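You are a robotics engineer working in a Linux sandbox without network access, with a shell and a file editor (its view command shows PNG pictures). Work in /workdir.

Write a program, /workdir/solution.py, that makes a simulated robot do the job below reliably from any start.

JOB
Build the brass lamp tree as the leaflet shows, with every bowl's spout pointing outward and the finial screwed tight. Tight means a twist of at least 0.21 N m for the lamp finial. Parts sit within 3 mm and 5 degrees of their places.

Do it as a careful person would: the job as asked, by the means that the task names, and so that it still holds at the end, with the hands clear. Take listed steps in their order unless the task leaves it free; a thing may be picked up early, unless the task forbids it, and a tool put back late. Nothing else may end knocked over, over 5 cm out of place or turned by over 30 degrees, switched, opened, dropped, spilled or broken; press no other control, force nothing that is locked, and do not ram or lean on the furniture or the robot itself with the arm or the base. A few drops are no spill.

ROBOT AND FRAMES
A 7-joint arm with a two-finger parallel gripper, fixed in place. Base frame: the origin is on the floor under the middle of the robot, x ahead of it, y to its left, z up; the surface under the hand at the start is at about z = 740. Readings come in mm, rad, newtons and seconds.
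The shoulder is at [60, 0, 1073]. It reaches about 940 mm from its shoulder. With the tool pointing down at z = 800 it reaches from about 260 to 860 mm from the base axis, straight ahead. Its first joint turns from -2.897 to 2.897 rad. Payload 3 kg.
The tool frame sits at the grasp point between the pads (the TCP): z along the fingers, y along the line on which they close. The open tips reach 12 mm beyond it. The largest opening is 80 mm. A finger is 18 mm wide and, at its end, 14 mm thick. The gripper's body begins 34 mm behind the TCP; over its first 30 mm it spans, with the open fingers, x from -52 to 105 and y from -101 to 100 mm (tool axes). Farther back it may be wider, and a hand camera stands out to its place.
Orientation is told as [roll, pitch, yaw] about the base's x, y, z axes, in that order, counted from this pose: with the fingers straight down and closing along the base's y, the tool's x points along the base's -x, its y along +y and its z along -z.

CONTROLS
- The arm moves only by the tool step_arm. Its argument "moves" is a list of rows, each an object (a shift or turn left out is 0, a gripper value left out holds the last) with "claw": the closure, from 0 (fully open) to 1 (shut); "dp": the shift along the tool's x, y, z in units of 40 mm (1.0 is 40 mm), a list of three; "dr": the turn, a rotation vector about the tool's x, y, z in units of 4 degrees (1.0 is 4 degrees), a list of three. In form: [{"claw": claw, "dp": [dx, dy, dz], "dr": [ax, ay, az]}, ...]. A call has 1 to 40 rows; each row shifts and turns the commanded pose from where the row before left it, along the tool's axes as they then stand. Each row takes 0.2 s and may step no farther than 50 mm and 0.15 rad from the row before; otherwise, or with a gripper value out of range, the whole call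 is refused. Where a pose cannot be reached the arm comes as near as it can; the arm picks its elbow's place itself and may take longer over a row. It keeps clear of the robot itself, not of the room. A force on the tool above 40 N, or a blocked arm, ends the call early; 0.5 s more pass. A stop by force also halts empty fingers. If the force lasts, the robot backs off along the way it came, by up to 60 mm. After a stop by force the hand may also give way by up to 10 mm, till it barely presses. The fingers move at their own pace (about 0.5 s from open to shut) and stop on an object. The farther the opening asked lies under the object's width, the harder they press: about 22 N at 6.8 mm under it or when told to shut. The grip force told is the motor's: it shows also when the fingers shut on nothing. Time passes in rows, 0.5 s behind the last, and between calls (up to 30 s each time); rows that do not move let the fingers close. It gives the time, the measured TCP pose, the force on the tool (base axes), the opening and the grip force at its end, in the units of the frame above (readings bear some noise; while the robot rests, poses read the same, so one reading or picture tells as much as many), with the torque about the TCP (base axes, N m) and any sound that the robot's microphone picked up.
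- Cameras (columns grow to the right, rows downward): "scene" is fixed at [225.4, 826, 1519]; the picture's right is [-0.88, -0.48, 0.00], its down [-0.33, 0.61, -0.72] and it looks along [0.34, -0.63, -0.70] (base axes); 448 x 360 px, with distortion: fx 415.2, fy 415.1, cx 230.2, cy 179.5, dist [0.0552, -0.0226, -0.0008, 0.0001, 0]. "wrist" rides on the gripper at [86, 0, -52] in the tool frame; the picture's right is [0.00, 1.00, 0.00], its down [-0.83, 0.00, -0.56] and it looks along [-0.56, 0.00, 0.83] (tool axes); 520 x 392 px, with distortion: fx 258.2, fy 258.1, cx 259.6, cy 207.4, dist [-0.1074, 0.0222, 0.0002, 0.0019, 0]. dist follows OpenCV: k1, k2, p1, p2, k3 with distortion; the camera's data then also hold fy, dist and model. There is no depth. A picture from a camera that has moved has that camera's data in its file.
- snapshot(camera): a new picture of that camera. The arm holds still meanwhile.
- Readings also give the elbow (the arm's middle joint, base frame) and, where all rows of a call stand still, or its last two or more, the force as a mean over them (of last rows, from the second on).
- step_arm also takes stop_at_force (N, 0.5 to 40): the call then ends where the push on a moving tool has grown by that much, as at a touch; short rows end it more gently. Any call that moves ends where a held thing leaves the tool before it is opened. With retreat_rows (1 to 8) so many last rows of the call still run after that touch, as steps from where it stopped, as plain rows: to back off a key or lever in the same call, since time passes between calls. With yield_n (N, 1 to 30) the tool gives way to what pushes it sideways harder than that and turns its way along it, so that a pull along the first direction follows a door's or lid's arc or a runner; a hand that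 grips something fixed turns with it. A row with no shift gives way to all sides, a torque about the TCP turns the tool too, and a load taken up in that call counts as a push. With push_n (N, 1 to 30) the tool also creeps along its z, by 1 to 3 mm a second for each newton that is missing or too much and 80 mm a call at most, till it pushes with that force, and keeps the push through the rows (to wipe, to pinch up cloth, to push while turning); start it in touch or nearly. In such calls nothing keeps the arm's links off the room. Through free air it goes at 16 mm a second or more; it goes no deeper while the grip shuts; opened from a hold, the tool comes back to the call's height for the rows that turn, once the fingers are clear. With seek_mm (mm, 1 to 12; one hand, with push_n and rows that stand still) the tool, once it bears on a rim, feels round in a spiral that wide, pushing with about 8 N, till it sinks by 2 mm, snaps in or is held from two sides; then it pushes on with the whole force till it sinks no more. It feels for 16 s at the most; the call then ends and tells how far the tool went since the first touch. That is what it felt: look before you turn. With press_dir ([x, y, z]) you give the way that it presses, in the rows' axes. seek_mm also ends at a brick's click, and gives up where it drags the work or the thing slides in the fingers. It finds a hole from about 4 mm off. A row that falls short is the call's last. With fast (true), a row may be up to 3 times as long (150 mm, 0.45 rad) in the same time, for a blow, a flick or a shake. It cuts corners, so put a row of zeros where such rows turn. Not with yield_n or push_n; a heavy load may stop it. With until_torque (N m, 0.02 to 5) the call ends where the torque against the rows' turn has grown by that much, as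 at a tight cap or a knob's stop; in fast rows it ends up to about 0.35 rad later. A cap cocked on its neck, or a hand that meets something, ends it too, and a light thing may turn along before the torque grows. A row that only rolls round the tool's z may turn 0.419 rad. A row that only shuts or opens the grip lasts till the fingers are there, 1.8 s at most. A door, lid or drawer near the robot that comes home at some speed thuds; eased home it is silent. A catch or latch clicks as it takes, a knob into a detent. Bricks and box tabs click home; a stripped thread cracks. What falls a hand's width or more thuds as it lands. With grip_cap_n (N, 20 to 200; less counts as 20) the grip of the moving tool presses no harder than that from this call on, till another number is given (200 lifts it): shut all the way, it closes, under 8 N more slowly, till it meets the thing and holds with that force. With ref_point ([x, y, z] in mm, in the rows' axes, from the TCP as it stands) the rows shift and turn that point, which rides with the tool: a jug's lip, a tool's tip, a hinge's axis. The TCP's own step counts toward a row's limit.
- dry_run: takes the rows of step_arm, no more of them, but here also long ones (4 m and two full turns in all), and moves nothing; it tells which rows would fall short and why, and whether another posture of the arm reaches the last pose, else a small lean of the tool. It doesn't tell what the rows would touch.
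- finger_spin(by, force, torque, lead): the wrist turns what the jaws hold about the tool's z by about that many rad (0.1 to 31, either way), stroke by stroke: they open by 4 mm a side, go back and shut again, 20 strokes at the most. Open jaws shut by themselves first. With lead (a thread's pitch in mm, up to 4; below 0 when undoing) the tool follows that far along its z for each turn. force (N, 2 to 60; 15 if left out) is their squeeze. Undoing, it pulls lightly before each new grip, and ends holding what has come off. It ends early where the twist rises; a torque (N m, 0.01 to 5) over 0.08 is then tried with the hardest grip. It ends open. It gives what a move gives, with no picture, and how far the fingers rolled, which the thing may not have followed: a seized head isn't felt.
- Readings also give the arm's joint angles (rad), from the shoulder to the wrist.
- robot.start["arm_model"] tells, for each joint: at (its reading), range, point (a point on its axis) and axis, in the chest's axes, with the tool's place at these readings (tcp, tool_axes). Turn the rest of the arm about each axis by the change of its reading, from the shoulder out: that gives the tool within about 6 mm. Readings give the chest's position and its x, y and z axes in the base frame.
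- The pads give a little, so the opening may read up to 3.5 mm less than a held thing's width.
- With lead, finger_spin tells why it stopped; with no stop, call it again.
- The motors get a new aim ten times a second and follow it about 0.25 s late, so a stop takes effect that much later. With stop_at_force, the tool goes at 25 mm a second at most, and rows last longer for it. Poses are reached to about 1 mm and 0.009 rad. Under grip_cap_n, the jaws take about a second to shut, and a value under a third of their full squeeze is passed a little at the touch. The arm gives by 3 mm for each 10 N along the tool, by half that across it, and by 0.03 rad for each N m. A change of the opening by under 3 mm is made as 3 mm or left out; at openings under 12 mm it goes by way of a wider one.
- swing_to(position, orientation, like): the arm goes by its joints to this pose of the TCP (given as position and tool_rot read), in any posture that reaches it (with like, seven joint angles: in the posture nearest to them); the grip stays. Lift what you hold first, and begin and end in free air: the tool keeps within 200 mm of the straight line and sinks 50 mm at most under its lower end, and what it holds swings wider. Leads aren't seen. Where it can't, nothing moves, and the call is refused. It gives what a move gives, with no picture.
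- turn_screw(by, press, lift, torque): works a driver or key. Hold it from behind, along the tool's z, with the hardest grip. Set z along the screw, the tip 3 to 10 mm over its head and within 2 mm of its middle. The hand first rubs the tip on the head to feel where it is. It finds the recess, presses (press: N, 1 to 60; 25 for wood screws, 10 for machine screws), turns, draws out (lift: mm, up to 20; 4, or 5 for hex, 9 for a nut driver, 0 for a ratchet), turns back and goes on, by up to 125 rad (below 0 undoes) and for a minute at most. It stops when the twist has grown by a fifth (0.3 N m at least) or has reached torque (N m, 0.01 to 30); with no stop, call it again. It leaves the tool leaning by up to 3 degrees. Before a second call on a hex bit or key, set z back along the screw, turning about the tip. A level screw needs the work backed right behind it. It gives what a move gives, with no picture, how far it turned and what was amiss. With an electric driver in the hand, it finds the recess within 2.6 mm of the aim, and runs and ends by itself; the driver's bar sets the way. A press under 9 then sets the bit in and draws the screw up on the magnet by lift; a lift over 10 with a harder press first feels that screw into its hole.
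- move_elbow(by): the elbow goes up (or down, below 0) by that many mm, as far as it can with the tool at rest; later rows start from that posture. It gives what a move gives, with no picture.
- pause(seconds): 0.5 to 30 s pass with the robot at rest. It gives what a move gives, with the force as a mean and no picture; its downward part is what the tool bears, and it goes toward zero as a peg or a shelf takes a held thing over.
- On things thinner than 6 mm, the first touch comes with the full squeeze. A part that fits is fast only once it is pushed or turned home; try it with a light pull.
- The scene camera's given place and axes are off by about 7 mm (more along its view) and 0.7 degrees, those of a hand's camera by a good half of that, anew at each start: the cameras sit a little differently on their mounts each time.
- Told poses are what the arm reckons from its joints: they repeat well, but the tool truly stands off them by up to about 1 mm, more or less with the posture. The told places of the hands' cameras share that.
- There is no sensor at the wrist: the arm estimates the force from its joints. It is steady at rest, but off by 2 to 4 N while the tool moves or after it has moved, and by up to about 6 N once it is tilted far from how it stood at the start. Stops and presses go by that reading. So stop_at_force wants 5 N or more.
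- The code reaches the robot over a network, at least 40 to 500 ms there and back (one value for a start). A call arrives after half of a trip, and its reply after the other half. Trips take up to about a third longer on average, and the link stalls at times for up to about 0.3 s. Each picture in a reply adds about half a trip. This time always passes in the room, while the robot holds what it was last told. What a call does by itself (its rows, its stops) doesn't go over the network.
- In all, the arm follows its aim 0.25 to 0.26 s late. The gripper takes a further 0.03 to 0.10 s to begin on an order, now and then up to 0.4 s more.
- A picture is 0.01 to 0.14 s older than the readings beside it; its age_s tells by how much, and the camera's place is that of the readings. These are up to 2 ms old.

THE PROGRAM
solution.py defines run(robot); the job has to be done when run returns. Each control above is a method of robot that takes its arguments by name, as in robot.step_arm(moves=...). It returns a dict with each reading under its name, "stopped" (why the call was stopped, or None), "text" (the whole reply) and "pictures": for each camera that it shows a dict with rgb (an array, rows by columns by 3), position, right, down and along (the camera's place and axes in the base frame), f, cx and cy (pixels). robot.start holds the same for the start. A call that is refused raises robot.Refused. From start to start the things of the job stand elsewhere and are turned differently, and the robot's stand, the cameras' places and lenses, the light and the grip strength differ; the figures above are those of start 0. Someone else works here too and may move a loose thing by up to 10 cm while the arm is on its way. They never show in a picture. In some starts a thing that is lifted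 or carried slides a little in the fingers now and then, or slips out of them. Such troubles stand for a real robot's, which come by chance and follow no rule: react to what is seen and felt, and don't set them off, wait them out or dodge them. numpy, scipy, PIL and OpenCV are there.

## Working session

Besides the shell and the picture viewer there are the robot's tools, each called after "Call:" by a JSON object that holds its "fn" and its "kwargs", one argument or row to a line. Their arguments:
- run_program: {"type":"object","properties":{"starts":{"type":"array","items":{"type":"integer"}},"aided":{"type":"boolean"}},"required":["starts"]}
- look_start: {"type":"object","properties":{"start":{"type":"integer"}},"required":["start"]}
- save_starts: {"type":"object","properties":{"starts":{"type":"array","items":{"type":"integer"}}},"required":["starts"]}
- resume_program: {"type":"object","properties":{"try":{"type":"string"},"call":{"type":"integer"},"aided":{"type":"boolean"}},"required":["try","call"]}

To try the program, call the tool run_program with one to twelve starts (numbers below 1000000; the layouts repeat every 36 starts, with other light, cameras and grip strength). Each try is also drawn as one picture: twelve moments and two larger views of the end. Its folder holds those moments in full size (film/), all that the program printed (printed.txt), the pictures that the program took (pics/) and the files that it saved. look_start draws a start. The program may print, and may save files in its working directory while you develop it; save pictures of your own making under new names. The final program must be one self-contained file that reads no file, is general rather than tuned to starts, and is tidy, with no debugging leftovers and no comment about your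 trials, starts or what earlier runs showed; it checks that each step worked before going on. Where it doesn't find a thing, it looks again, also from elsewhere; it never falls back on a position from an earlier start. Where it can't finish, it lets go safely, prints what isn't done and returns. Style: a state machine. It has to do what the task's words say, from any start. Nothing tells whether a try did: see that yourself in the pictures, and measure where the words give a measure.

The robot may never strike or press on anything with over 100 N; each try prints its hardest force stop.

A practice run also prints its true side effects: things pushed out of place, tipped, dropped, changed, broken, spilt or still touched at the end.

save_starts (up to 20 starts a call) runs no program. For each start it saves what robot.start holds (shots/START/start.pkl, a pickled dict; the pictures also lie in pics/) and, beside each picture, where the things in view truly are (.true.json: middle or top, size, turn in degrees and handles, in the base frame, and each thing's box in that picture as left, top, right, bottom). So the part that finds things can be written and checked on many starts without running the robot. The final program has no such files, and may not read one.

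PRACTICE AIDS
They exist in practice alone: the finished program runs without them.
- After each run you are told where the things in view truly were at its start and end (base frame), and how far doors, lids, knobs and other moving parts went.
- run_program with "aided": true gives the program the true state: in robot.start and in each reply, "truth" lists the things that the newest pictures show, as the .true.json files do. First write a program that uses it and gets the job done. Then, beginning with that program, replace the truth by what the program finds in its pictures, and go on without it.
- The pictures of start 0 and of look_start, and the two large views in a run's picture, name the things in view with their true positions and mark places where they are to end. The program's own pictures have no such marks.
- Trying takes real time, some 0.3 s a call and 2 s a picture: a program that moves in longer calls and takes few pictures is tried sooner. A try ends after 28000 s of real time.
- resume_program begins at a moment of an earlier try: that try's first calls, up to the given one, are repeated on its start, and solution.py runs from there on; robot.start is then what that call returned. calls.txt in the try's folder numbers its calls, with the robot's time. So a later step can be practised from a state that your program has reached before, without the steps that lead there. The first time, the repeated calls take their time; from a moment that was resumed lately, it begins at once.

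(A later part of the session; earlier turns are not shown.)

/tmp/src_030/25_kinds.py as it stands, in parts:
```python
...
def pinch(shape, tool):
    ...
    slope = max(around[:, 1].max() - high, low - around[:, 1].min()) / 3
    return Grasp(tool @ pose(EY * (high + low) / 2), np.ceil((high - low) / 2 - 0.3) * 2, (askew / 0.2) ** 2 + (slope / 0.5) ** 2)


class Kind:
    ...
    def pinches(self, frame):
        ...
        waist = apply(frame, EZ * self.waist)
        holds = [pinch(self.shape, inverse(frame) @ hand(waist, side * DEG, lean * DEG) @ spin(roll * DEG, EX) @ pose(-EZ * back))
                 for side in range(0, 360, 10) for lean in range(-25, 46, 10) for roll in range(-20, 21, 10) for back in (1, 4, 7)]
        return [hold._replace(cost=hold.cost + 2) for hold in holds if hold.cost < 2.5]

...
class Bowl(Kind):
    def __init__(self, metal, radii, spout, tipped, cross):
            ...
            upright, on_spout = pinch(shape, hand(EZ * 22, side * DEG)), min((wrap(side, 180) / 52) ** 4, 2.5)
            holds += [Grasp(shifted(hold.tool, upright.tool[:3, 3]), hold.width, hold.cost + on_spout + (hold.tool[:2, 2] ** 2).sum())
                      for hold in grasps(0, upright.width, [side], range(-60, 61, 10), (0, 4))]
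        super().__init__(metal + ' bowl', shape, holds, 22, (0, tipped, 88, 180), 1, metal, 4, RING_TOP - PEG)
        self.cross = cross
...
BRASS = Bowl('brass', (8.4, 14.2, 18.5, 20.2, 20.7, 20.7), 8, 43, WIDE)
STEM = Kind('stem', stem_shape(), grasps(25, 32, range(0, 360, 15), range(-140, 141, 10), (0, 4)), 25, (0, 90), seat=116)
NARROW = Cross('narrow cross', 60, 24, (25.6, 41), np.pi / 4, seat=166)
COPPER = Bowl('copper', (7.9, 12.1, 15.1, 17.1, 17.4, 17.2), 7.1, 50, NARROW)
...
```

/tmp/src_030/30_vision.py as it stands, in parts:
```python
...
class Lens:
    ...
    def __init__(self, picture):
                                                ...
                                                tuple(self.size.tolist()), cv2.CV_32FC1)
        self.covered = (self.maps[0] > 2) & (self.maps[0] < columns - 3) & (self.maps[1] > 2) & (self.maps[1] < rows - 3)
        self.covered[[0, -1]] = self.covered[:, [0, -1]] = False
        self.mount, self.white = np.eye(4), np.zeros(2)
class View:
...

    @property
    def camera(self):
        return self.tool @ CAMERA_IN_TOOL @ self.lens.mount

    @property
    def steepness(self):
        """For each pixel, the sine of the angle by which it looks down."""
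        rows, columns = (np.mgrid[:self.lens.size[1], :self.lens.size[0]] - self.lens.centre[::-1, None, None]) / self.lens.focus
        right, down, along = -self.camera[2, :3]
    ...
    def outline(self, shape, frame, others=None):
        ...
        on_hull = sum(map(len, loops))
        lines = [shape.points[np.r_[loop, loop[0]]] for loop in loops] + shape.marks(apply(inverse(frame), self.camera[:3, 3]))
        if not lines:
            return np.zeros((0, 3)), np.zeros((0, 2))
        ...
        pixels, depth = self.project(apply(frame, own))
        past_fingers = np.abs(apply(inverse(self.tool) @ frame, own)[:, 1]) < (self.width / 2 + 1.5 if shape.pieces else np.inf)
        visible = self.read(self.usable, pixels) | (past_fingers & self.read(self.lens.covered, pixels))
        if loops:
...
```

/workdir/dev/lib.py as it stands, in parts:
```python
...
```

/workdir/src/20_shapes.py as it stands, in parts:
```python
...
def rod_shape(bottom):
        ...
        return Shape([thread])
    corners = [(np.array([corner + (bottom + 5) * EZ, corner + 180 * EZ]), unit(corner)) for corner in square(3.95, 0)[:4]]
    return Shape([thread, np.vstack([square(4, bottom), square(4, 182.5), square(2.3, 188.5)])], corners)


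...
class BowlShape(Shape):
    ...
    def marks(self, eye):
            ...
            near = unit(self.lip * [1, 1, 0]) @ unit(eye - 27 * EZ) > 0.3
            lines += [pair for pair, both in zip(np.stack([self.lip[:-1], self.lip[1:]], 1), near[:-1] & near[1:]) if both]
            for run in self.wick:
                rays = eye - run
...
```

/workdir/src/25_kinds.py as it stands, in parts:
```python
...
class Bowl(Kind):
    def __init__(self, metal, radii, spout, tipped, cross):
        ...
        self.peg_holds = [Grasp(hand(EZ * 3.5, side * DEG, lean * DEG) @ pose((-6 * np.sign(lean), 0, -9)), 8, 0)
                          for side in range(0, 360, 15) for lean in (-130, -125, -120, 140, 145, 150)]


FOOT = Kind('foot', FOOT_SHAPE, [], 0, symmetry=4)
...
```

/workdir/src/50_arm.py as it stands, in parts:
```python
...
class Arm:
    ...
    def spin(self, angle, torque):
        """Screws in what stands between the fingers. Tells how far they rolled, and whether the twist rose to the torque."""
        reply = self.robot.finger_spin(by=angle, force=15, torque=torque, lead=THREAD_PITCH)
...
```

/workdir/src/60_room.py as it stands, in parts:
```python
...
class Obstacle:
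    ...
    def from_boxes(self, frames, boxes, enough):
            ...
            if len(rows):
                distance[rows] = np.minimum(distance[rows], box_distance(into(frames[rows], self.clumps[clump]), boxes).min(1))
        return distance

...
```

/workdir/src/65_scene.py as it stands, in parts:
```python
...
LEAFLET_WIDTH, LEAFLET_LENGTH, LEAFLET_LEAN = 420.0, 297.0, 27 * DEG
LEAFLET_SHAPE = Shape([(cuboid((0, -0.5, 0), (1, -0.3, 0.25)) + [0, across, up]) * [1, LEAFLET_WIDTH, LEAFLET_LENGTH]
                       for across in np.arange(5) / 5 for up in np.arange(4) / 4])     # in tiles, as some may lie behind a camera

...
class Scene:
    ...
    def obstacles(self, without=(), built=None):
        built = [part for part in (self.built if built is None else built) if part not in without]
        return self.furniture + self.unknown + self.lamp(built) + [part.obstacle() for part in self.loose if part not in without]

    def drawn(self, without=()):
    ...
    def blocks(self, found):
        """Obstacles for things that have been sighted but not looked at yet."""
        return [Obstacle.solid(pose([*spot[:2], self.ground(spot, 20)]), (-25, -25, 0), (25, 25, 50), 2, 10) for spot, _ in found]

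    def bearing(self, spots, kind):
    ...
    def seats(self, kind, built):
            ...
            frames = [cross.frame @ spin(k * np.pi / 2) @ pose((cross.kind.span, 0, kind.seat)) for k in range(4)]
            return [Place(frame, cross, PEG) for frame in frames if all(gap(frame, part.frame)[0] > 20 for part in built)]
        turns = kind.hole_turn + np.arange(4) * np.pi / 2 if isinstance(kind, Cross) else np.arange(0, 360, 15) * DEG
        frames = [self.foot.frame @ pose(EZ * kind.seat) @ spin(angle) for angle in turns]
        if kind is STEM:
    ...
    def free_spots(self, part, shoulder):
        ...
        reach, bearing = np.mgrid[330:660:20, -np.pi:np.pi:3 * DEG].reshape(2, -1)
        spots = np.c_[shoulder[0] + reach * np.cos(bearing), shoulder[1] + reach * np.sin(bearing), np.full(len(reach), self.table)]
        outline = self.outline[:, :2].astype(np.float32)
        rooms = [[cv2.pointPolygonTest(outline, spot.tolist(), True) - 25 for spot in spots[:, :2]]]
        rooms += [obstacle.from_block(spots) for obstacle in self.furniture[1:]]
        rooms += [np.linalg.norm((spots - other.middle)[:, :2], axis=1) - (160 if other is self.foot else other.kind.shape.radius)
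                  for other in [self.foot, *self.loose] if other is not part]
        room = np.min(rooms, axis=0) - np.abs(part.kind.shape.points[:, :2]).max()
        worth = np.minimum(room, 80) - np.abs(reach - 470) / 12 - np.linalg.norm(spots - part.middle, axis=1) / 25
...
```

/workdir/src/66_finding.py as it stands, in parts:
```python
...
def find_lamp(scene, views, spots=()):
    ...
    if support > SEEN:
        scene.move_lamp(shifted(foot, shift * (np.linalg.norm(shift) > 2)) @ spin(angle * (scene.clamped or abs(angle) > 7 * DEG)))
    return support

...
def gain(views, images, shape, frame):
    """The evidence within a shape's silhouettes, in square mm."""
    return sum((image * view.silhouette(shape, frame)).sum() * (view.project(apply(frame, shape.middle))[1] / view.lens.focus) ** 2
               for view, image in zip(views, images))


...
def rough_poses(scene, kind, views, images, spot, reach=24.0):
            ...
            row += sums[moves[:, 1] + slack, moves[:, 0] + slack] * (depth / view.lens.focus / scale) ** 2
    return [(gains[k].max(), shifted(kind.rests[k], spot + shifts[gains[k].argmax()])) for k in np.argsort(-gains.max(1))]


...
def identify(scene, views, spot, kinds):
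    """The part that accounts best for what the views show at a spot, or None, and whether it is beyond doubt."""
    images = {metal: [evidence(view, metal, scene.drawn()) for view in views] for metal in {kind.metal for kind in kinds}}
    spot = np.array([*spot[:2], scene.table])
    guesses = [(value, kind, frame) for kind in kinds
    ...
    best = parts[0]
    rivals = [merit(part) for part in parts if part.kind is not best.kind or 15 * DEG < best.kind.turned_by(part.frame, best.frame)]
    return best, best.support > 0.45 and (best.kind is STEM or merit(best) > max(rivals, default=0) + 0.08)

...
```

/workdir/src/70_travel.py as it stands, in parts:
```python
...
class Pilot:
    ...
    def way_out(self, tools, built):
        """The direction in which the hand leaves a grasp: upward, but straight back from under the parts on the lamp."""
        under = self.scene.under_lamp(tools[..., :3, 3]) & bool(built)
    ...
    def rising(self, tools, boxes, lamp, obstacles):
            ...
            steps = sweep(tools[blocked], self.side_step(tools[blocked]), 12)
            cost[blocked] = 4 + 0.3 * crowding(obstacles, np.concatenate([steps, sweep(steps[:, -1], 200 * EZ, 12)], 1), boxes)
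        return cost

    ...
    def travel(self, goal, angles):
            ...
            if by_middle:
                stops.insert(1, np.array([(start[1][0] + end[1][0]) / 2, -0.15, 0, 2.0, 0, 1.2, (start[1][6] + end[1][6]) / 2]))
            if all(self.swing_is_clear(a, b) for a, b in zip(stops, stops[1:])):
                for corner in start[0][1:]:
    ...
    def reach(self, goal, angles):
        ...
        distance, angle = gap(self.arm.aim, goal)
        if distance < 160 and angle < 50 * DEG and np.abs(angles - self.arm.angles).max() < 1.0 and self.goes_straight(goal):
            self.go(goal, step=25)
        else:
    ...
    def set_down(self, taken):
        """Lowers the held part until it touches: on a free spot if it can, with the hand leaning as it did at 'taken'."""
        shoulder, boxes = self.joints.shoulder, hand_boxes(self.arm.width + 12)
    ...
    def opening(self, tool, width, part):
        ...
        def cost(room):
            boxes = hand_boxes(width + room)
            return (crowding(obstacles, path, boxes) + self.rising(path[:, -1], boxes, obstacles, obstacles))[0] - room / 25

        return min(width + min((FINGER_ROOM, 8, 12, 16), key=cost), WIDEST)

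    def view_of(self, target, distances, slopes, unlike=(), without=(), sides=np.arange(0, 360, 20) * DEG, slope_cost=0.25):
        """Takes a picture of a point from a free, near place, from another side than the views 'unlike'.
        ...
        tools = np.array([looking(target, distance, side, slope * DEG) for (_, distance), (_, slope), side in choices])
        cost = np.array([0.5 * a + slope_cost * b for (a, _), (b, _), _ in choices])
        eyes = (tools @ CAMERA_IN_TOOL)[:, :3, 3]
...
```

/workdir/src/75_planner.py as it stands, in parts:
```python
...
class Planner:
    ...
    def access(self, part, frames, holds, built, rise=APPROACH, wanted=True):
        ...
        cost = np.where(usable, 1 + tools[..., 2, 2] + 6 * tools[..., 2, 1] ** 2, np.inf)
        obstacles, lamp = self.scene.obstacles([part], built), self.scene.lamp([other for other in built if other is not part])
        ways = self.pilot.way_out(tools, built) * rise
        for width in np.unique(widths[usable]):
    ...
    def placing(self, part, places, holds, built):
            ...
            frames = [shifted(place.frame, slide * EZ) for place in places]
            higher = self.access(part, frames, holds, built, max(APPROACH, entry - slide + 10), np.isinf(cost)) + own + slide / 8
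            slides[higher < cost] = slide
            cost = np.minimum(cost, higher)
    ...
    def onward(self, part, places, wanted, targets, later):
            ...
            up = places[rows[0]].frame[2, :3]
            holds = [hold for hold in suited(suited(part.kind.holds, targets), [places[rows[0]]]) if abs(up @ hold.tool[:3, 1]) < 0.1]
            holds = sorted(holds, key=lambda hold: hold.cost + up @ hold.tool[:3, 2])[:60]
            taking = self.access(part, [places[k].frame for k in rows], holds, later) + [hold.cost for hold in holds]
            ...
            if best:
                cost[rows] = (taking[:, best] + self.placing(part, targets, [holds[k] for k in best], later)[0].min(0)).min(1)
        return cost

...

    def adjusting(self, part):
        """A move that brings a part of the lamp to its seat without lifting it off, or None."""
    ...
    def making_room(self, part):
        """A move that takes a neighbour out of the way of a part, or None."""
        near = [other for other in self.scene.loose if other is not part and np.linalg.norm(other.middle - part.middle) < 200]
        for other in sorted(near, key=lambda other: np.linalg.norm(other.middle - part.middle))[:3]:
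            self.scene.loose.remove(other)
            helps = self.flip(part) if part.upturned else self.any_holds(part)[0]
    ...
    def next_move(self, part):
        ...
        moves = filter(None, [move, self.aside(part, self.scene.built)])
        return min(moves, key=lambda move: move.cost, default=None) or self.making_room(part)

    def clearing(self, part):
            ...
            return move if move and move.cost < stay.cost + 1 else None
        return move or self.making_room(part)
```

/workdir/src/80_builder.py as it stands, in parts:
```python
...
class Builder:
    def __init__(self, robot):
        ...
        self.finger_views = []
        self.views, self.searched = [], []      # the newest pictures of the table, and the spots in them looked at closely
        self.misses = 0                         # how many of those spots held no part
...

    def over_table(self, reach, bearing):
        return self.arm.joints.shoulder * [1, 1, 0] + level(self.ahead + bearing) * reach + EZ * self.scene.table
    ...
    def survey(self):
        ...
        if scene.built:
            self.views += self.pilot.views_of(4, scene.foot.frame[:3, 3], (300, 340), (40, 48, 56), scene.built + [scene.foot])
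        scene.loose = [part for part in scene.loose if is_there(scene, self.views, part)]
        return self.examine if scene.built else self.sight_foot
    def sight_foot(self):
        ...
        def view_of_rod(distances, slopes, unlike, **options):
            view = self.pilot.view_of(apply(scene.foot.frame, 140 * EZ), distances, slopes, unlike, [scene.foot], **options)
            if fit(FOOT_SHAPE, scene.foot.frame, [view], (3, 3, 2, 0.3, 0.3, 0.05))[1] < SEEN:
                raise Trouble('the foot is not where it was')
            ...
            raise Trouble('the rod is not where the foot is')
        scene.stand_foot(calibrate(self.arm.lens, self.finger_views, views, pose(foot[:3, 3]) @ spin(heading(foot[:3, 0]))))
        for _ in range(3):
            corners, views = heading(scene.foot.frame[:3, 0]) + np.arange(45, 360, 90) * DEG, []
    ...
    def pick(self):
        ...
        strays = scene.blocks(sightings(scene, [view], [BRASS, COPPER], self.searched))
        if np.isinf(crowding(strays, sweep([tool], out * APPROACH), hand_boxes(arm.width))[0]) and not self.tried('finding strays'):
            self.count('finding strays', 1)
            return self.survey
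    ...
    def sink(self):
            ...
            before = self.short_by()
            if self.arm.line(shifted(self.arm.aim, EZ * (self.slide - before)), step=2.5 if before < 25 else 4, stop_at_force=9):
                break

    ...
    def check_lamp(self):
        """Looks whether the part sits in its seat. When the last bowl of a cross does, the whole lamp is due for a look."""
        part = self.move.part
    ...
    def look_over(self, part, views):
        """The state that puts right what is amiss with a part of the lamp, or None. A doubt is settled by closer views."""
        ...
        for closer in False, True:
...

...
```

```bash
cd /workdir; cp -r src /tmp/src_031b; cat > /tmp/wrap.py <<'E'
exec(open('dev/ed.py').read())
sub('20',"""    corners = [(np.array([corner + (bottom + 5) * EZ, corner + 180 * EZ]), unit(corner)) for corner in square(3.95, 0)[:4]]
""","""    corners = [(np.array([corner + (bottom + 5) * EZ, corner + 180 * EZ]), unit(corner))
               for corner in square(3.95, 0)[:4]]
""")
sub('20',"""            lines += [pair for pair, both in zip(np.stack([self.lip[:-1], self.lip[1:]], 1), near[:-1] & near[1:]) if both]
""","""            lines += list(np.stack([self.lip[:-1], self.lip[1:]], 1)[near[:-1] & near[1:]])
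""")
sub('25',"""    return Grasp(tool @ pose(EY * (high + low) / 2), np.ceil((high - low) / 2 - 0.3) * 2, (askew / 0.2) ** 2 + (slope / 0.5) ** 2)
""","""    width = np.ceil((high - low) / 2 - 0.3) * 2
    return Grasp(tool @ pose(EY * (high + low) / 2), width, (askew / 0.2) ** 2 + (slope / 0.5) ** 2)
""")
between('25',"        holds = [pinch(self.shape, inverse(frame) @ hand(waist","        return [hold._replace(cost=hold.cost + 2)","""        tools = [hand(waist, side * DEG, lean * DEG) @ spin(roll * DEG, EX)
                 for side in range(0, 360, 10) for lean in range(-25, 46, 10) for roll in range(-20, 21, 10)]
        holds = [pinch(self.shape, inverse(frame) @ tool @ pose(-EZ * back)) for tool in tools for back in (1, 4, 7)]
""")
sub('25',"""            holds += [Grasp(shifted(hold.tool, upright.tool[:3, 3]), hold.width, hold.cost + on_spout + (hold.tool[:2, 2] ** 2).sum())
""","""            holds += [Grasp(shifted(hold.tool, upright.tool[:3, 3]), hold.width,
                            hold.cost + on_spout + (hold.tool[:2, 2] ** 2).sum())
""")
sub('25',"range(-140, 141, 10), (0, 4)), 25, (0, 90), seat=116)","range(-140, 141, 10), (0, 4)),\n            25, (0, 90), seat=116)")
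sub('30',"""        self.covered = (self.maps[0] > 2) & (self.maps[0] < columns - 3) & (self.maps[1] > 2) & (self.maps[1] < rows - 3)
""","""        across, down = self.maps
        self.covered = (across > 2) & (across < columns - 3) & (down > 2) & (down < rows - 3)
""")
between('30',"        rows, columns = (np.mgrid[:self.lens.size[1]","\n    @property\n    def chroma","""        lens = self.lens
        rows, columns = (np.mgrid[:lens.size[1], :lens.size[0]] - lens.centre[::-1, None, None]) / lens.focus
        right, down, along = -self.camera[2, :3]
        sines = (right * columns + down * rows + along) / np.sqrt(columns ** 2 + rows ** 2 + 1)
        return np.maximum(sines, 0).astype(np.float32)
""")
sub('30',"""for loop in loops] + shape.marks(apply(inverse(frame), self.camera[:3, 3]))""","""for loop in loops]
        lines += shape.marks(apply(inverse(frame), self.camera[:3, 3]))""")
sub('30',"""        past_fingers = np.abs(apply(inverse(self.tool) @ frame, own)[:, 1]) < (self.width / 2 + 1.5 if shape.pieces else np.inf)
""","""        half_gap = self.width / 2 + 1.5 if shape.pieces else np.inf
        past_fingers = np.abs(apply(inverse(self.tool) @ frame, own)[:, 1]) < half_gap
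""")
sub('50',"Screws in what stands between the fingers. Tells how far they rolled, and whether the twist rose to the torque.","Screws in what is between the fingers. Tells how far they rolled, and if the twist rose to the torque.")
sub('60',"""                distance[rows] = np.minimum(distance[rows], box_distance(into(frames[rows], self.clumps[clump]), boxes).min(1))
""","""                nearest = box_distance(into(frames[rows], self.clumps[clump]), boxes).min(1)
                distance[rows] = np.minimum(distance[rows], nearest)
""")
sub('65',"LEAFLET_SHAPE = Shape(","# In tiles, as a part of it may lie behind a camera.\nLEAFLET_SHAPE = Shape(")
sub('65',"     # in tiles, as some may lie behind a camera","")
sub('65',"""        return self.furniture + self.unknown + self.lamp(built) + [part.obstacle() for part in self.loose if part not in without]
""","""        loose = [part.obstacle() for part in self.loose if part not in without]
        return self.furniture + self.unknown + self.lamp(built) + loose
""")
sub('65',"(25, 25, 50), 2, 10) for spot, _ in found]","(25, 25, 50), 2, 10)\n                for spot, _ in found]")
sub('65',"""            return [Place(frame, cross, PEG) for frame in frames if all(gap(frame, part.frame)[0] > 20 for part in built)]
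""","""            return [Place(frame, cross, PEG) for frame in frames
                    if all(gap(frame, part.frame)[0] > 20 for part in built)]
""")
sub('65',"""        spots = np.c_[shoulder[0] + reach * np.cos(bearing), shoulder[1] + reach * np.sin(bearing), np.full(len(reach), self.table)]
""","""        spots = np.c_[reach * np.cos(bearing), reach * np.sin(bearing), 0 * reach] + [*shoulder[:2], self.table]
""")
sub('65',"""        rooms += [np.linalg.norm((spots - other.middle)[:, :2], axis=1) - (160 if other is self.foot else other.kind.shape.radius)
                  for other in [self.foot, *self.loose] if other is not part]
""","""        radii = {self.foot: 160} | {other: other.kind.shape.radius for other in self.loose if other is not part}
        rooms += [np.linalg.norm((spots - other.middle)[:, :2], axis=1) - radius for other, radius in radii.items()]
""")
sub('66',"""        scene.move_lamp(shifted(foot, shift * (np.linalg.norm(shift) > 2)) @ spin(angle * (scene.clamped or abs(angle) > 7 * DEG)))
""","""        is_shifted, is_turned = np.linalg.norm(shift) > 2, scene.clamped or abs(angle) > 7 * DEG
        scene.move_lamp(shifted(foot, shift * is_shifted) @ spin(angle * is_turned))
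""")
sub('66',"""    return sum((image * view.silhouette(shape, frame)).sum() * (view.project(apply(frame, shape.middle))[1] / view.lens.focus) ** 2
               for view, image in zip(views, images))
""","""    middle = apply(frame, shape.middle)
    return sum((image * view.silhouette(shape, frame)).sum() * (view.project(middle)[1] / view.lens.focus) ** 2
               for view, image in zip(views, images))
""")
sub('66',"shifts[gains[k].argmax()])) for k in np.argsort","shifts[gains[k].argmax()]))\n            for k in np.argsort")
sub('66',"""    images = {metal: [evidence(view, metal, scene.drawn()) for view in views] for metal in {kind.metal for kind in kinds}}
""","""    metals = {kind.metal for kind in kinds}
    images = {metal: [evidence(view, metal, scene.drawn()) for view in views] for metal in metals}
""")
sub('66',"for part in parts if part.kind is not best.kind or 15 * DEG < best.kind.turned_by(part.frame, best.frame)]","for part in parts\n              if part.kind is not best.kind or best.kind.turned_by(part.frame, best.frame) > 15 * DEG]")
sub('70',"The direction in which the hand leaves a grasp: upward, but straight back from under the parts on the lamp.","The direction in which the hand leaves a grasp: upward, but straight back from under the lamp's arms.")
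sub('70',"""            cost[blocked] = 4 + 0.3 * crowding(obstacles, np.concatenate([steps, sweep(steps[:, -1], 200 * EZ, 12)], 1), boxes)
""","""            paths = np.concatenate([steps, sweep(steps[:, -1], 200 * EZ, 12)], 1)
            cost[blocked] = 4 + 0.3 * crowding(obstacles, paths, boxes)
""")
sub('70',"""                stops.insert(1, np.array([(start[1][0] + end[1][0]) / 2, -0.15, 0, 2.0, 0, 1.2, (start[1][6] + end[1][6]) / 2]))
""","""                halfway = (start[1] + end[1]) / 2
                stops.insert(1, np.array([halfway[0], -0.15, 0, 2.0, 0, 1.2, halfway[6]]))
""")
sub('70',"""        if distance < 160 and angle < 50 * DEG and np.abs(angles - self.arm.angles).max() < 1.0 and self.goes_straight(goal):
""","""        alike = np.abs(angles - self.arm.angles).max() < 1.0
        if distance < 160 and angle < 50 * DEG and alike and self.goes_straight(goal):
""")
sub('70',"on a free spot if it can, with the hand leaning as it did at 'taken'.","on a free spot if it can, with the hand leaning as at 'taken'.")
sub('70',"""            return (crowding(obstacles, path, boxes) + self.rising(path[:, -1], boxes, obstacles, obstacles))[0] - room / 25
""","""            crowded = crowding(obstacles, path, boxes) + self.rising(path[:, -1], boxes, obstacles, obstacles)
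            return crowded[0] - room / 25
""")
sub('70',"sides=np.arange(0, 360, 20) * DEG, slope_cost=0.25):","sides=np.arange(0, 360, 20) * DEG):")
sub('70',"0.5 * a + slope_cost * b","0.5 * a + 0.25 * b")
sub('75',"""        obstacles, lamp = self.scene.obstacles([part], built), self.scene.lamp([other for other in built if other is not part])
""","""        obstacles = self.scene.obstacles([part], built)
        lamp = self.scene.lamp([other for other in built if other is not part])
""")
sub('75',"""            higher = self.access(part, frames, holds, built, max(APPROACH, entry - slide + 10), np.isinf(cost)) + own + slide / 8
""","""            rise = max(APPROACH, entry - slide + 10)
            higher = self.access(part, frames, holds, built, rise, np.isinf(cost)) + own + slide / 8
""")
sub('75',"""            holds = [hold for hold in suited(suited(part.kind.holds, targets), [places[rows[0]]]) if abs(up @ hold.tool[:3, 1]) < 0.1]
""","""            holds = suited(suited(part.kind.holds, targets), [places[rows[0]]])
            holds = [hold for hold in holds if abs(up @ hold.tool[:3, 1]) < 0.1]
""")
sub('75',"""                cost[rows] = (taking[:, best] + self.placing(part, targets, [holds[k] for k in best], later)[0].min(0)).min(1)
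""","""                mounting = self.placing(part, targets, [holds[k] for k in best], later)[0].min(0)
                cost[rows] = (taking[:, best] + mounting).min(1)
""")
sub('75',"""        near = [other for other in self.scene.loose if other is not part and np.linalg.norm(other.middle - part.middle) < 200]
        for other in sorted(near, key=lambda other: np.linalg.norm(other.middle - part.middle))[:3]:
""","""        away = {other: np.linalg.norm(other.middle - part.middle) for other in self.scene.loose if other is not part}
        for other in sorted((other for other in away if away[other] < 200), key=away.get)[:3]:
""")
sub('80',"# the newest pictures of the table, and the spots in them looked at closely","# the newest pictures of the table; the spots looked at closely")
sub('80',"""            self.views += self.pilot.views_of(4, scene.foot.frame[:3, 3], (300, 340), (40, 48, 56), scene.built + [scene.foot])
""","""            lamp = [scene.foot, *scene.built]
            self.views += self.pilot.views_of(4, scene.foot.frame[:3, 3], (300, 340), (40, 48, 56), lamp)
""")
sub('80',"""            view = self.pilot.view_of(apply(scene.foot.frame, 140 * EZ), distances, slopes, unlike, [scene.foot], **options)
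""","""            rod = apply(scene.foot.frame, 140 * EZ)
            view = self.pilot.view_of(rod, distances, slopes, unlike, [scene.foot], **options)
""")
sub('80',"""        scene.stand_foot(calibrate(self.arm.lens, self.finger_views, views, pose(foot[:3, 3]) @ spin(heading(foot[:3, 0]))))
""","""        upright = pose(foot[:3, 3]) @ spin(heading(foot[:3, 0]))
        scene.stand_foot(calibrate(self.arm.lens, self.finger_views, views, upright))
""")
sub('80',"""        if np.isinf(crowding(strays, sweep([tool], out * APPROACH), hand_boxes(arm.width))[0]) and not self.tried('finding strays'):
""","""        blocked = np.isinf(crowding(strays, sweep([tool], out * APPROACH), hand_boxes(arm.width))[0])
        if blocked and not self.tried('finding strays'):
""")
sub('80',"""            if self.arm.line(shifted(self.arm.aim, EZ * (self.slide - before)), step=2.5 if before < 25 else 4, stop_at_force=9):
""","""            goal = shifted(self.arm.aim, EZ * (self.slide - before))
            if self.arm.line(goal, step=2.5 if before < 25 else 4, stop_at_force=9):
""")
sub('80',"Looks whether the part sits in its seat. When the last bowl of a cross does, the whole lamp is due for a look.","Looks whether the part sits in its seat. After a cross's last bowl, the whole lamp is due for a look.")
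sub('80',"The state that puts right what is amiss with a part of the lamp, or None. A doubt is settled by closer views.","The state that puts right what is amiss with a part of the lamp, or None. Closer views settle a doubt.")
between('80',"        for cross, kind in [(cross, kind) for cross in scene.built","            bowls = [part for part in scene.built if part.kind is kind]","""        tiers = [(cross, kind) for cross in scene.built for kind in (BRASS, COPPER) if cross.kind is kind.cross]
        for cross, kind in tiers:
            frame, support = find_cross(scene, cross, views)
            if support > SEEN:
                scene.turn_cross(cross, frame)
            if len(scene.all_of(kind)) < kind.count:
                unlisted = [Part(kind, seat.frame) for seat in scene.seats(kind, scene.built)]
                scene.built += [part for part in unlisted if is_there(scene, views, part)
                                and find_on_lamp(scene, part, views) and part.support > 0.45]
""")
sub('80',"stray > RING_ERROR * (1 + self.tried('putting a part right') / 6):","stray > RING_ERROR * self.lenience:")
sub('80',"""        lenience = 1 + self.tried('putting a part right') / 6
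        for closer""","""        for closer""")
sub('80',"""            if shown and scene.is_seated(part) and not (is_bowl and abs(scene.turn_of(part)) > SPOUT_ERROR * lenience):
""","""            askew = is_bowl and abs(scene.turn_of(part)) > SPOUT_ERROR * self.lenience
            if shown and scene.is_seated(part) and not askew:
""")
sub('80',"""    def over_table(self""","""    @property
    def lenience(self):
        \"\"\"The errors that are put right are well within the job's limits, so the demand may ease with each try.\"\"\"
        return 1 + self.tried('putting a part right') / 6

    def over_table(self""")
sub('80',"""        frame, support = fit(FINIAL.shape, finial.frame, [view], (2, 2, 0.2, 0.1, 0.1, 0.1), others=scene.drawn([finial]))
""","""        frame, support = fit(FINIAL.shape, finial.frame, [view], (2, 2, 0.2, 0.1, 0.1, 0.1),
                             others=scene.drawn([finial]))
""")
sub('80',"""        print('The lamp tree is built, %s.' % ('and its finial is tight' if self.tight else 'but its finial is not tight'))
""","""        print('The lamp tree is built,', 'and its finial is tight.' if self.tight else 'but its finial is not tight.')
""")
E
cat dev/ed.py; python3 /tmp/wrap.py; grep -n slope_cost src/*.py; awk 'length>120{printf "%s:%d:%d\n", FILENAME, FNR, length}' src/*.py; diff -r /tmp/src_031b src | grep -c '^[<>]'; sed -n 66,80p src/25_kinds.py; sed -n 64,76p src/30_vision.py
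```

```text
def sub(f,a,b):
    import glob
    f=glob.glob('/workdir/src/%s*'%f)[0] if f[0].isdigit() else f
    s=open(f).read(); assert s.count(a)==1,(f,a[:60],s.count(a)); open(f,'w').write(s.replace(a,b))
def between(f,a,b,new):
    import glob
    f=glob.glob('/workdir/src/%s*'%f)[0] if f[0].isdigit() else f
    s=open(f).read(); assert s.count(a)==1,(f,a,s.count(a)); i=s.index(a); j=s.index(b,i+len(a)); open(f,'w').write(s[:i]+new+s[j:])
152
        return Obstacle(self.shape.skin(), 0.8, 4)

    def pinches(self, frame):
        """Grasps from above at any angle to its axis: good enough to take it out of a tight spot."""
        waist = apply(frame, EZ * self.waist)
        tools = [hand(waist, side * DEG, lean * DEG) @ spin(roll * DEG, EX)
                 for side in range(0, 360, 10) for lean in range(-25, 46, 10) for roll in range(-20, 21, 10)]
        holds = [pinch(self.shape, inverse(frame) @ tool @ pose(-EZ * back)) for tool in tools for back in (1, 4, 7)]
        return [hold._replace(cost=hold.cost + 2) for hold in holds if hold.cost < 2.5]

    def turned_by(self, a, b):
        """How far two of its poses are turned against each other, its symmetry aside."""
        if not self.symmetry:
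            return np.arccos(np.clip(a[:3, 2] @ b[:3, 2], -1, 1))
        return min(gap(a @ spin(2 * np.pi * k / self.symmetry), b)[1] for k in range(self.symmetry))

    @property
    def steepness(self):
        """For each pixel, the sine of the angle by which it looks down."""
        lens = self.lens
        rows, columns = (np.mgrid[:lens.size[1], :lens.size[0]] - lens.centre[::-1, None, None]) / lens.focus
        right, down, along = -self.camera[2, :3]
        sines = (right * columns + down * rows + along) / np.sqrt(columns ** 2 + rows ** 2 + 1)
        return np.maximum(sines, 0).astype(np.float32)

    @property
    def chroma(self):
        return -np.diff(np.log(cv2.GaussianBlur(self.rgb, (0, 0), 0.7) + 8))
```

```bash
cd /workdir/dev; cat m1.py; cat m6.py; for s in 109 133 139 171; do ls -t ../runs/031_start$s/state_*.pkl | sed 's/.*state_//; s/.pkl//' | sort -n | tail -1; done
```

```text
from lib import *
d=pickle.load(open('/workdir/runs/029_start99/state_318.pkl','rb')); sc=scene_of(d)
v=vload('029_start99',len(glob.glob('/workdir/runs/029_start99/v*.pkl')))
class A: pass
a=A(); a.joints=Joints(d['start']); a.width=44; pil=Pilot(a,sc); pl=Planner(pil)
stem=[p for p in sc.loose if p.kind is STEM][0]
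m=pl.next_move(stem); tool=stem.frame@m.hold.tool; out=way_out(tool)
print(m.cost,tool.round(2),out,'foot',sc.foot.frame[:3,3])
for p in sc.built: print(p.kind.name,p.frame[:3,3].round())
goal=shifted(tool,out*APPROACH)
a.width=pil.opening(tool,m.hold.width,stem); print(a.width)
ang,c=pil.postures([goal],sc.obstacles()); print(ang,c)
for h in np.arange(865,1300,50): print(h,pil.raised(goal,ang[0],h) is not None)
for z in range(0,200,10):
    T=shifted(goal,z*EZ); print(z,[round(float(o.from_boxes(T[None],hand_boxes(a.width),40)[0]),1) for o in sc.lamp()])
from lib import *
# parts dropped by the foot: how often is there a move, and can the pilot get there and away?
class A: pass
def trial(seed):
    rng=np.random.default_rng(seed)
    run=['029_start99','030_start125','030_start126','030_start131','030_start134'][seed%5]
    d=pickle.load(open(sorted(glob.glob(f'/workdir/runs/{run}/state_*.pkl'),key=lambda f:int(f.split('_')[-1][:-4]))[-1],'rb')); sc=scene_of(d); sc.loose=[]
    kind=[BRASS,BRASS,BRASS,COPPER,COPPER,STEM,FINIAL][seed%7]
    sc.built=sc.lamp_before(kind)
    if isinstance(kind,Bowl):
        seats=sc.seats(kind,sc.built); sc.built+=[Part(kind,seats[k].frame) for k in rng.permutation(4)[:rng.integers(0,4)]]
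    foot=sc.foot.obstacle()
    while True:
        spot=sc.foot.frame[:3,3]+level(rng.uniform(0,7))*rng.uniform(80,135)
        T=kind.resting(spot,rng.uniform(0,7),kind.tilts[1] if kind is not FINIAL else kind.tilts[rng.integers(1,3)],rng.uniform(0,7) if kind.symmetry else 0)
        P=apply(T,kind.shape.points)
        if np.linalg.norm((P-sc.foot.frame[:3,3])[:,:2],axis=1).min()>70 and sc.ground(P).max()<sc.table+1: break
    part=Part(kind,T); sc.loose=[part]
    a=A(); a.joints=Joints(d['start']); a.width=80; pil=Pilot(a,sc); pl=Planner(pil); t=time.time()
    m=pl.next_move(part); r=np.linalg.norm((part.middle-sc.foot.middle)[:2]); s='%d %s r%.0f a%.0f '%(seed,kind.name,r,wrap(heading(part.middle-sc.foot.middle)-heading(sc.foot.frame[:3,0]),np.pi/2)/DEG)
    if not m:
        if os.environ.get('WHY'):
            holds=kind.holds+kind.pinches(T); tools=T@np.array([h.tool for h in holds]); w=np.array([h.width for h in holds])
            ok=(-tools[:,2,2]>np.cos(MOST_LEAN))&(np.abs(tools[:,2,1])<np.sin(25*DEG)); s+='bear %.0f n%d '%(wrap(heading(part.middle-sc.foot.middle)-heading(sc.foot.middle))/DEG,ok.sum())
            for name,obs,L in (('table',sc.furniture[:1],45),('foot',sc.lamp([]),45),('lamp0',sc.lamp(),0),('lamp',sc.lamp(),45),('boards',sc.furniture[1:-1],45),('leaflet',sc.furniture[-1:],45)):
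                for k in np.flatnonzero(ok): ok[k]=np.isfinite(crowding(obs,sweep(tools[k:k+1],pil.way_out(tools[k],sc.built)*L),hand_boxes(w[k]+5))[0])
                s+='%s %d '%(name,ok.sum())
            s+='any %d'%len(pl.any_holds(part)[0])
        return s+' NO MOVE %.0fs'%(time.time()-t)
    tool=T@m.hold.tool; out=pil.way_out(tool,sc.built) if hasattr(pil,'way_out') else way_out(tool)
    a.width=pil.opening(tool,m.hold.width,part); goal=shifted(tool,out*APPROACH); ang,c=pil.postures([goal],sc.obstacles())
    there=np.isfinite(c[0]) and any(pil.raised(goal,ang[0],sc.table+h) for h in (175,275,325))
    pil.held,pil.grip,a.width=part,inverse(m.hold.tool),m.hold.width; sc.loose=[]
    back=any(pil.raised(shifted(tool,out*55),ang[0],sc.table+h) for h in (175,275,325))
    return s+'cost %.1f own %.1f lean %.0f %s %s %.0fs'%(m.cost,m.hold.cost,np.arccos(-tool[2,2])/DEG*np.sign(tool[2,0]),'lamp' if m.places[0].base else 'table','OK' if there and back else 'NO WAY %s %s'%(there,back),time.time()-t)
for seed in map(int,sys.argv[1:]): print(trial(seed),flush=True)
1284
893
666
1430
```

```bash
cd /workdir/dev; cat > n3.py <<'E'
from lib import *
class A: pass
def why(run,n):
    d=pickle.load(open(f'/workdir/runs/{run}/state_{n}.pkl','rb')); sc=scene_of(d)
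    a=A(); a.joints=Joints(d['start']); a.width=80; pil=Pilot(a,sc); pl=Planner(pil)
    kind=sc.next_kind(); part=[p for p in sc.loose if p.kind is kind][0]; T=part.frame
    print(run,kind.name,ps(T),'foot',sc.foot.frame[:3,3].round(),'leaflet frame',apply(inverse(sc.leaflet),part.middle).round(),'r',np.linalg.norm((part.middle-sc.foot.middle)[:2]).round(),[p.kind.name for p in sc.built].count('brass bowl'))
    waist=apply(T,EZ*kind.waist)
    for label,leans,rolls in (('now',range(-25,46,10),range(-20,21,10)),('wide',range(-65,71,10),range(-40,41,10))):
        tl=[hand(waist, side * DEG, lean * DEG) @ spin(roll * DEG, EX) for side in range(0,360,10) for lean in leans for roll in rolls]
        holds=[pinch(kind.shape,inverse(T)@t@pose(-EZ*b)) for t in tl for b in (1,4,7)]
        holds=kind.holds+[h for h in holds if h.cost<2.5]
        tools=T@np.array([h.tool for h in holds]); w=np.array([h.width for h in holds])
        ok=(-tools[:,2,2]>np.cos(MOST_LEAN))&(np.abs(tools[:,2,1])<np.sin((25 if label=='now' else 45)*DEG)); s='  %s n%d '%(label,ok.sum())
        for name,obs,L in (('table',sc.furniture[:1],45),('foot',sc.lamp([]),45),('lamp0',sc.lamp(),0),('lamp',sc.lamp(),45),('boards',sc.furniture[1:-1],45),('leaflet',sc.furniture[-1:],45),('loose',[p.obstacle() for p in sc.loose if p is not part],45)):
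            for ww in np.unique(w[ok]):
                k=np.flatnonzero(ok&(w==ww))
                ok[k]=np.isfinite(crowding(obs,sweep(tools[k],pil.way_out(tools[k],sc.built)*L),hand_boxes(ww+5)))
            s+='%s %d '%(name,ok.sum())
        k=np.flatnonzero(ok)
        if len(k):
            ang,re=a.joints.inverse(tools[k]); s+='reach %d '%re.sum()
            c=pil.postures(tools[k],sc.obstacles([part]),pil.way_out(tools[k],sc.built)*45)[1]; s+='posture %d'%np.isfinite(c).sum()
            k=k[np.isfinite(c)]
            if len(k): s+=' rising %d'%sum(np.isfinite(pil.rising(shifted(tools[j],pil.way_out(tools[j],sc.built)*45)[None],hand_boxes(w[j]+5),sc.lamp(),sc.obstacles([part]))[0]) for j in k[:100])
        print(s,flush=True)
for a in sys.argv[1:]: why('031_start'+a.split(':')[0],a.split(':')[1])
E
(python3 n3.py 109:1284 133:893 > /tmp/o0 2>&1 & python3 n3.py 139:666 171:1430 > /tmp/o1 2>&1; wait); cat /tmp/o0 /tmp/o1
```

```text
031_start109 brass bowl [755.1 -71.7 768.0 yaw 34.9 tilt 174.7@139] foot [615.  33. 740.] leaflet frame [ -40. -137.   -7.] r 174.0 3
  now n4320 table 0 foot 0 lamp0 0 lamp 0 boards 0 leaflet 0 loose 0 
  wide n12572 table 0 foot 0 lamp0 0 lamp 0 boards 0 leaflet 0 loose 0 
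031_start133 brass bowl [710.7 -415.2 765.6 yaw -67.1 tilt 176.5@-157] foot [ 605. -377.  739.] leaflet frame [-142.  108.  -60.] r 112.0 3
  now n4320 table 0 foot 0 lamp0 0 lamp 0 boards 0 leaflet 0 loose 0 
  wide n12552 table 0 foot 0 lamp0 0 lamp 0 boards 0 leaflet 0 loose 0 
031_start139 brass bowl [823.8 202.4 739.8 yaw -133.8 tilt 41.5@-96] foot [670. 178. 739.] leaflet frame [-39.  27.  -8.] r 153.0 3
  now n3181 table 947 foot 854 lamp0 204 lamp 171 boards 171 leaflet 1 loose 1 reach 1 posture 0
  wide n10522 table 947 foot 854 lamp0 204 lamp 171 boards 171 leaflet 1 loose 1 reach 1 posture 0
031_start171 finial [807.8 226.8 760.6 yaw 81.8 tilt 109.0@-98] foot [630. 108. 740.] leaflet frame [-52.  71. -14.] r 198.0 4
  now n3196 table 807 foot 800 lamp0 697 lamp 648 boards 614 leaflet 54 loose 54 reach 45 posture 0
  wide n9830 table 807 foot 800 lamp0 697 lamp 648 boards 614 leaflet 54 loose 54 reach 45 posture 0
```

```bash
cd /workdir/runs; grep -A1 -h "left the tool" 02[6-9]*/log.txt 03*/log.txt | grep -v "^--" | paste - - | sed 's/the held thing left the tool//; s/STOP//; s/stopped in//' | cut -c1-150; grep -c "left the tool" 02[6-9]*/log.txt 03*/log.txt | awk -F: '{n++; if($2>0)k++} END{print n,k}'; grep -h "!!" 029*/log.txt 030*/log.txt | sed 's/.*c[0-9]* //' | sort | uniq -c | sort -rn
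```

```text
      step_arm c247  row 4:  [-2.4, 0.7, 0.3]	 473 c244 recover !! Trouble('the arm was stopped on its way')
      swing_to c570  [2.0, -0.4, -1.5]	      heard : thud
      step_arm c665  row 7:  [1.5, -1.3, -1.2]	1299 c652 pick !! Trouble('the arm was stopped on its way')
      step_arm c536  row 4:  [0.0, -1.7, 0.9]	1022 c524 pick !! Trouble('the arm was stopped on its way')
      step_arm c379  row 4:  [0.0, -0.2, -2.4]	 755 c369 pick !! Trouble('the arm was stopped on its way')
      step_arm c714  row 6:  [-0.2, 0.1, -1.5]	      heard : thud
      step_arm c377  row 7:  [0.8, -1.5, -0.3]	 733 c364 pick !! Trouble('the arm was stopped on its way')
      step_arm c164  row 5:  [1.0, 0.7, -1.5]	 355 c154 pick !! Trouble('the arm was stopped on its way')
      step_arm c543  row 6:  [-0.5, 1.3, -2.0]	1087 c531 pick !! Trouble('the arm was stopped on its way')
      step_arm c627  row 4:  [2.5, 1.4, -2.7]	1251 c616 pick !! Trouble('the arm was stopped on its way')
      step_arm c396  row 4:  [0.7, 0.0, -1.4]	 725 c383 pick !! Trouble('the arm was stopped on its way')
      step_arm c547  row 7:  [2.2, 0.2, -1.1]	 994 c535 pick !! Trouble('the arm was stopped on its way')
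      step_arm c667  row 4:  [1.3, -0.4, 1.6]	1337 c666 carry !! Trouble('the arm was stopped on its way')
      step_arm c315  row 5:  [-2.9, -0.9, 2.6]	 642 c304 pick !! Trouble('the arm was stopped on its way')
      step_arm c476  row 7:  [-2.3, 1.7, 2.4]	 944 c463 pick !! Trouble('the arm was stopped on its way')
      step_arm c261  row 4:  [0.5, -0.4, 1.3]	 569 c248 pick !! Trouble('the arm was stopped on its way')
      step_arm c414  row 6:  [-0.8, -1.0, 0.2]	 879 c400 pick !! Trouble('the arm was stopped on its way')
      step_arm c431  row 4:  [-1.1, -1.1, -0.9]	 940 c418 pick !! Trouble('the arm was stopped on its way')
43 10
     10 pick !! Unreachable('there is no free way for the arm')
      9 choose !! Trouble('there is no way to take the brass bowl')
      8 pick !! Trouble('the arm was stopped on its way')
      4 pick !! Trouble('the brass bowl has turned in the fingers')
      3 sight_foot !! Trouble('the foot is not where it was')
      2 pick !! Trouble('the copper bowl has turned in the fingers')
      1 pick !! Trouble('the finial has turned in the fingers')
      1 carry !! Trouble('there is no place for the copper bowl')
      1 carry !! Trouble('the arm was stopped on its way')
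      1 aim !! Trouble('the foot is not where it was')
```

```bash
cd /workdir/dev; cat > n4.py <<'E'
from lib import *
class A: pass
for run,n in (('031_start109',1284),('031_start133',893)):
    d=pickle.load(open(f'/workdir/runs/{run}/state_{n}.pkl','rb')); sc=scene_of(d)
    a=A(); a.joints=Joints(d['start']); a.width=80; pil=Pilot(a,sc); pl=Planner(pil)
    kind=sc.next_kind(); part=[p for p in sc.loose if p.kind is kind][0]; T=part.frame
    holds=[Grasp(hand(EZ*3.5,side*DEG,lean*DEG)@pose((-6*np.sign(lean)*(abs(lean)<165),0,-9)),8,0) for side in range(0,360,10) for lean in (-170,-160,-150,-140,-130,-120,-110,110,120,130,140,150,160,170,180)]
    cost=pl.access(part,[T],holds,sc.built)[0]
    print(run,np.isfinite(cost).sum(),cost.min(), np.isfinite(pl.access(part,[T],kind.peg_holds,sc.built)[0]).sum())
    print([ (k//15*10,k%15) for k in np.flatnonzero(np.isfinite(cost))][:20])
E
python3 n4.py
```

```text
031_start109 3 0.644778425582883 0
[(np.int64(40), np.int64(14)), (np.int64(50), np.int64(14)), (np.int64(60), np.int64(14))]
031_start133 0 inf 0
[]
```

```bash
cd /workdir; python3 - <<'E'
exec(open('dev/ed.py').read())
sub('25',"""for lean in (-130, -125, -120, 140, 145, 150)]
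""","""for lean in (-130, -125, -120, 140, 145, 150)]
        self.steep_peg_holds = grasps(3.5, 8, range(0, 360, 10), (165, 180, 195), (9,))
""")
sub('75',"""    def adjusting(self, part):""","""    def lifting_out(self, part):
        \"\"\"A move that takes an upturned bowl, as it is, to where there is room to flip it, or None.\"\"\"
        for spot in self.scene.free_spots(part, self.pilot.joints.shoulder) if part.upturned else []:
            places = [Place(part.kind.resting(spot, side * DEG, np.pi)) for side in range(0, 360, 30)]
            move = self.direct(part, places, self.scene.built, part.kind.peg_holds + part.kind.steep_peg_holds)
            if move:
                return move
        return None

    def adjusting(self, part):""")
sub('75',"""        return min(moves, key=lambda move: move.cost, default=None) or self.making_room(part)
""","""        return min(moves, key=lambda move: move.cost, default=None) or self.making_room(part) or self.lifting_out(part)
""")
sub('75',"""        return move or self.making_room(part)
""","""        return move or self.making_room(part) or self.lifting_out(part)
""")
E
cd dev; cat > n4.py <<'E'
from lib import *
class A: pass
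for run,n in (('031_start109',1284),):
    d=pickle.load(open(f'/workdir/runs/{run}/state_{n}.pkl','rb')); sc=scene_of(d)
    a=A(); a.joints=Joints(d['start']); a.width=80; pil=Pilot(a,sc); pl=Planner(pil)
    kind=sc.next_kind(); part=[p for p in sc.loose if p.kind is kind][0]; T=part.frame
    m=pl.next_move(part); print(m and (m.cost,ps(T@m.hold.tool),ps(m.places[0].frame)))
E
python3 n4.py; cat pl.py | head -40; awk 'length>120{printf "%s:%d:%d\n", FILENAME, FNR, length}' ../src/*.py
```

```text
(np.float64(2.346240213123169), '[755.5 -72.1 773.4 yaw 164.9 tilt 174.7@139]', '[382.8 -68.6 769.7 yaw 180.0 tilt 180.0@0]')
exec(open('/workdir/dev/lib.py').read())
KK={k.name:k for k in KINDS}
class FakeArm:
    def __init__(s,start): s.joints=Joints(start); s.width=80
def scene_of(d):
    sc=Scene(); sc.table=d['table']; sc.outline,sc.boards,sc.leaflet=d['outline'],d['boards'],d['leaflet']; sc.foot=Part(FOOT,d['foot'])
    sc.loose=[Part(KK[k],f) for k,f in d['loose']]; sc.built=[Part(KK[k],f) for k,f in d['built']]; sc.furnish(); return sc,Planner(Pilot(FakeArm(d['start']),sc))
def ts(T): return '%d/%d'%(np.arccos(min(1,-T[2,2]))/DEG*np.sign(T[2,0]+1e-6),abs(np.arcsin(T[2,1]))/DEG)
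def act(sc,P,m,t0,tag=''):
    c,sl=P.placing(m.part,m.places,[m.hold],sc.built); k=c[:,0].argmin(); pl=m.places[k]; p=m.part
    s='%s%s(%d):%.1f %s>%s%s%s %.0fs'%(tag,p.kind.name[:2],tilt(p.frame)/DEG+.5,m.cost,ts(p.frame@m.hold.tool),ts(pl.frame@m.hold.tool),' sl%d'%sl[k,0] if sl[k,0] else '',(' askew' if pl.cost else '') if pl.base else ' TABLE',time.time()-t0)
    p.frame=pl.frame
    if pl.base:
        sc.loose.remove(p); 
        if isinstance(p.kind,Bowl): p.frame=min(sc.seats(p.kind,sc.built),key=lambda q:gap(q.frame,pl.frame)[0]).frame
        sc.built.append(p)
    elif isinstance(p.kind,Bowl) and tilt(p.frame)>1.3: p.frame=p.kind.resting(np.array([*p.middle[:2],740]),heading(p.frame[:3,2]),p.kind.tilts[1],-heading(-p.frame[2,:2]))
    return s
if __name__=='__main__':
  for n in sys.argv[1:]:
    sc,P=scene_of(pickle.load(open('/workdir/scenes/%02d.pkl'%int(n),'rb'))); o=[]; T0=time.time()
    todo=sorted([p for p in sc.loose if p.kind is not WIDE],key=lambda p:np.linalg.norm(p.middle-sc.foot.middle))
    while todo:
        t0=time.time(); m=P.clearing(todo[0])
        if m: o.append(act(sc,P,m,t0,'CLEAR '))
        if not m or m.part is todo[0]: todo.pop(0)
    for kind in KINDS:
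        for _ in range(8):
            c=sorted([p for p in sc.loose if p.kind is kind],key=lambda p:-tilt(p.frame))
            if not c: break
            t0=time.time(); m=next(filter(None,map(P.next_move,c)),None)
            if not m:
                o.append('**FAIL %s %s**'%(kind.name,ps(c[0].frame))); sc.loose.remove(c[0]); sc.built.append(Part(kind,sc.seats(kind,sc.built)[0].frame)); continue
            s=act(sc,P,m,t0)
            if m.cost>2.5 or not isinstance(kind,Bowl): o.append(s)
    print(n,'[%.0fs]'%(time.time()-T0),' | '.join(o),flush=True)
```

```bash
cd /workdir/dev; (python3 pl.py 5 > /tmp/o0 2>&1 & python3 pl.py 13 > /tmp/o1 2>&1; wait); cat /tmp/o0 /tmp/o1 | cut -c1-700; cd ..; dev/mkd.sh; tail -25 dev/dbg.py | cut -c1-200; cp -r src /tmp/src_032
```

```text
5 [53s] CLEAR fi(109):9.2 34/0>34/0 TABLE 15s | CLEAR co(178):10.0 60/2>-27/0 TABLE 3s | wi(0):3.6 50/0>50/0 1s | br(0):6.3 -4/0>-4/0 TABLE 8s | st(0):1.9 40/0>40/0 3s | na(0):1.0 15/0>14/0 1s | fi(110):1.9 50/0>-59/0 1s
13 [20s] wi(0):2.6 49/0>50/0 sl6 1s | st(90):1.8 30/0>-59/0 0s | na(0):0.7 0/0>0/0 1s | co(0):3.9 -9/0>-10/0 1s | fi(108):1.9 48/0>-59/0 1s
def find_lamp(scene,views,spots=()):
    f=scene.foot.frame; r=_fl(scene,views,spots); say('       whole v%d'%G.pics,dps(scene.foot.frame,f),'s%.2f'%r); return r
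_rt=rod_turn
def rod_turn(v,f):
    r=_rt(v,f); say('       rod %.1f'%(r/DEG)); return r
import os
RESUME=None
DEV_STOP=lambda s,name: G.clock>3300
def run(robot):
    t0=time.time(); G.B=restore(robot) if RESUME else Builder(Spy(robot)); G.B.run(); say('END clock',G.clock,'real',round(time.time()-t0),'pics',G.pics,'calls',G.calls)
    c=collections.Counter(G.hist); print('clock %d'%G.clock,{k:c[k] for k in('survey','examine','pick','adjust','recover')})
def prep(robot):
    s=dict(robot.pause(seconds=0.5)); s['pictures']=robot.snapshot(camera='wrist')['pictures']
    try: s['arm_model']=pickle.load(open('/workdir/runs/015_start4/v001.pkl','rb'))['scene']['start']['arm_model']
    except Exception as e: print('no file',e); s['arm_model']=MODEL
    robot.start=s
MODEL={'at': [0.49655, -0.35168, 0.03229, 2.42863, 0.01257, 1.06448, 0.52028], 'range': [[-2.86234, 2.86234], [-1.72788, 1.72788], [-2.86234, 2.86234], [0.10472, 3.03687], [-2.86234, 2.86234], [-0.575
def restore(robot):
    d=pickle.load(open('/workdir/runs/%s/state_%d.pkl'%RESUME,'rb')); prep(robot); G.calls=RESUME[1]+2
    robot.start['pictures']['scene']=dict(position=np.array([0,0,1500.]),along=np.array([.5,0,-.7]))
    B=G.B=Builder(Spy(robot)); s=B.scene; KN={k.name:k for k in KINDS}
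    B.ahead,B.tight,B.inspected,B.arm.claw,B.arm.lens.mount,B.arm.lens.white=d['ahead'],d['tight'],d['inspected'],d['claw'],d['mount'],d['white']
    s.outline,s.boards,s.leaflet,s.table=d['outline'],d['boards'],d['leaflet'],d['table']; s.foot=Part(FOOT,d['foot'],1)
    s.loose=[Part(KN[n],f) for n,f in d['loose']]; s.built=[Part(KN[n],f) for n,f in d['built']]; s.furnish()
    B.finger_views=[B.arm.look()]; B.calibrate=B.choose; return B
```

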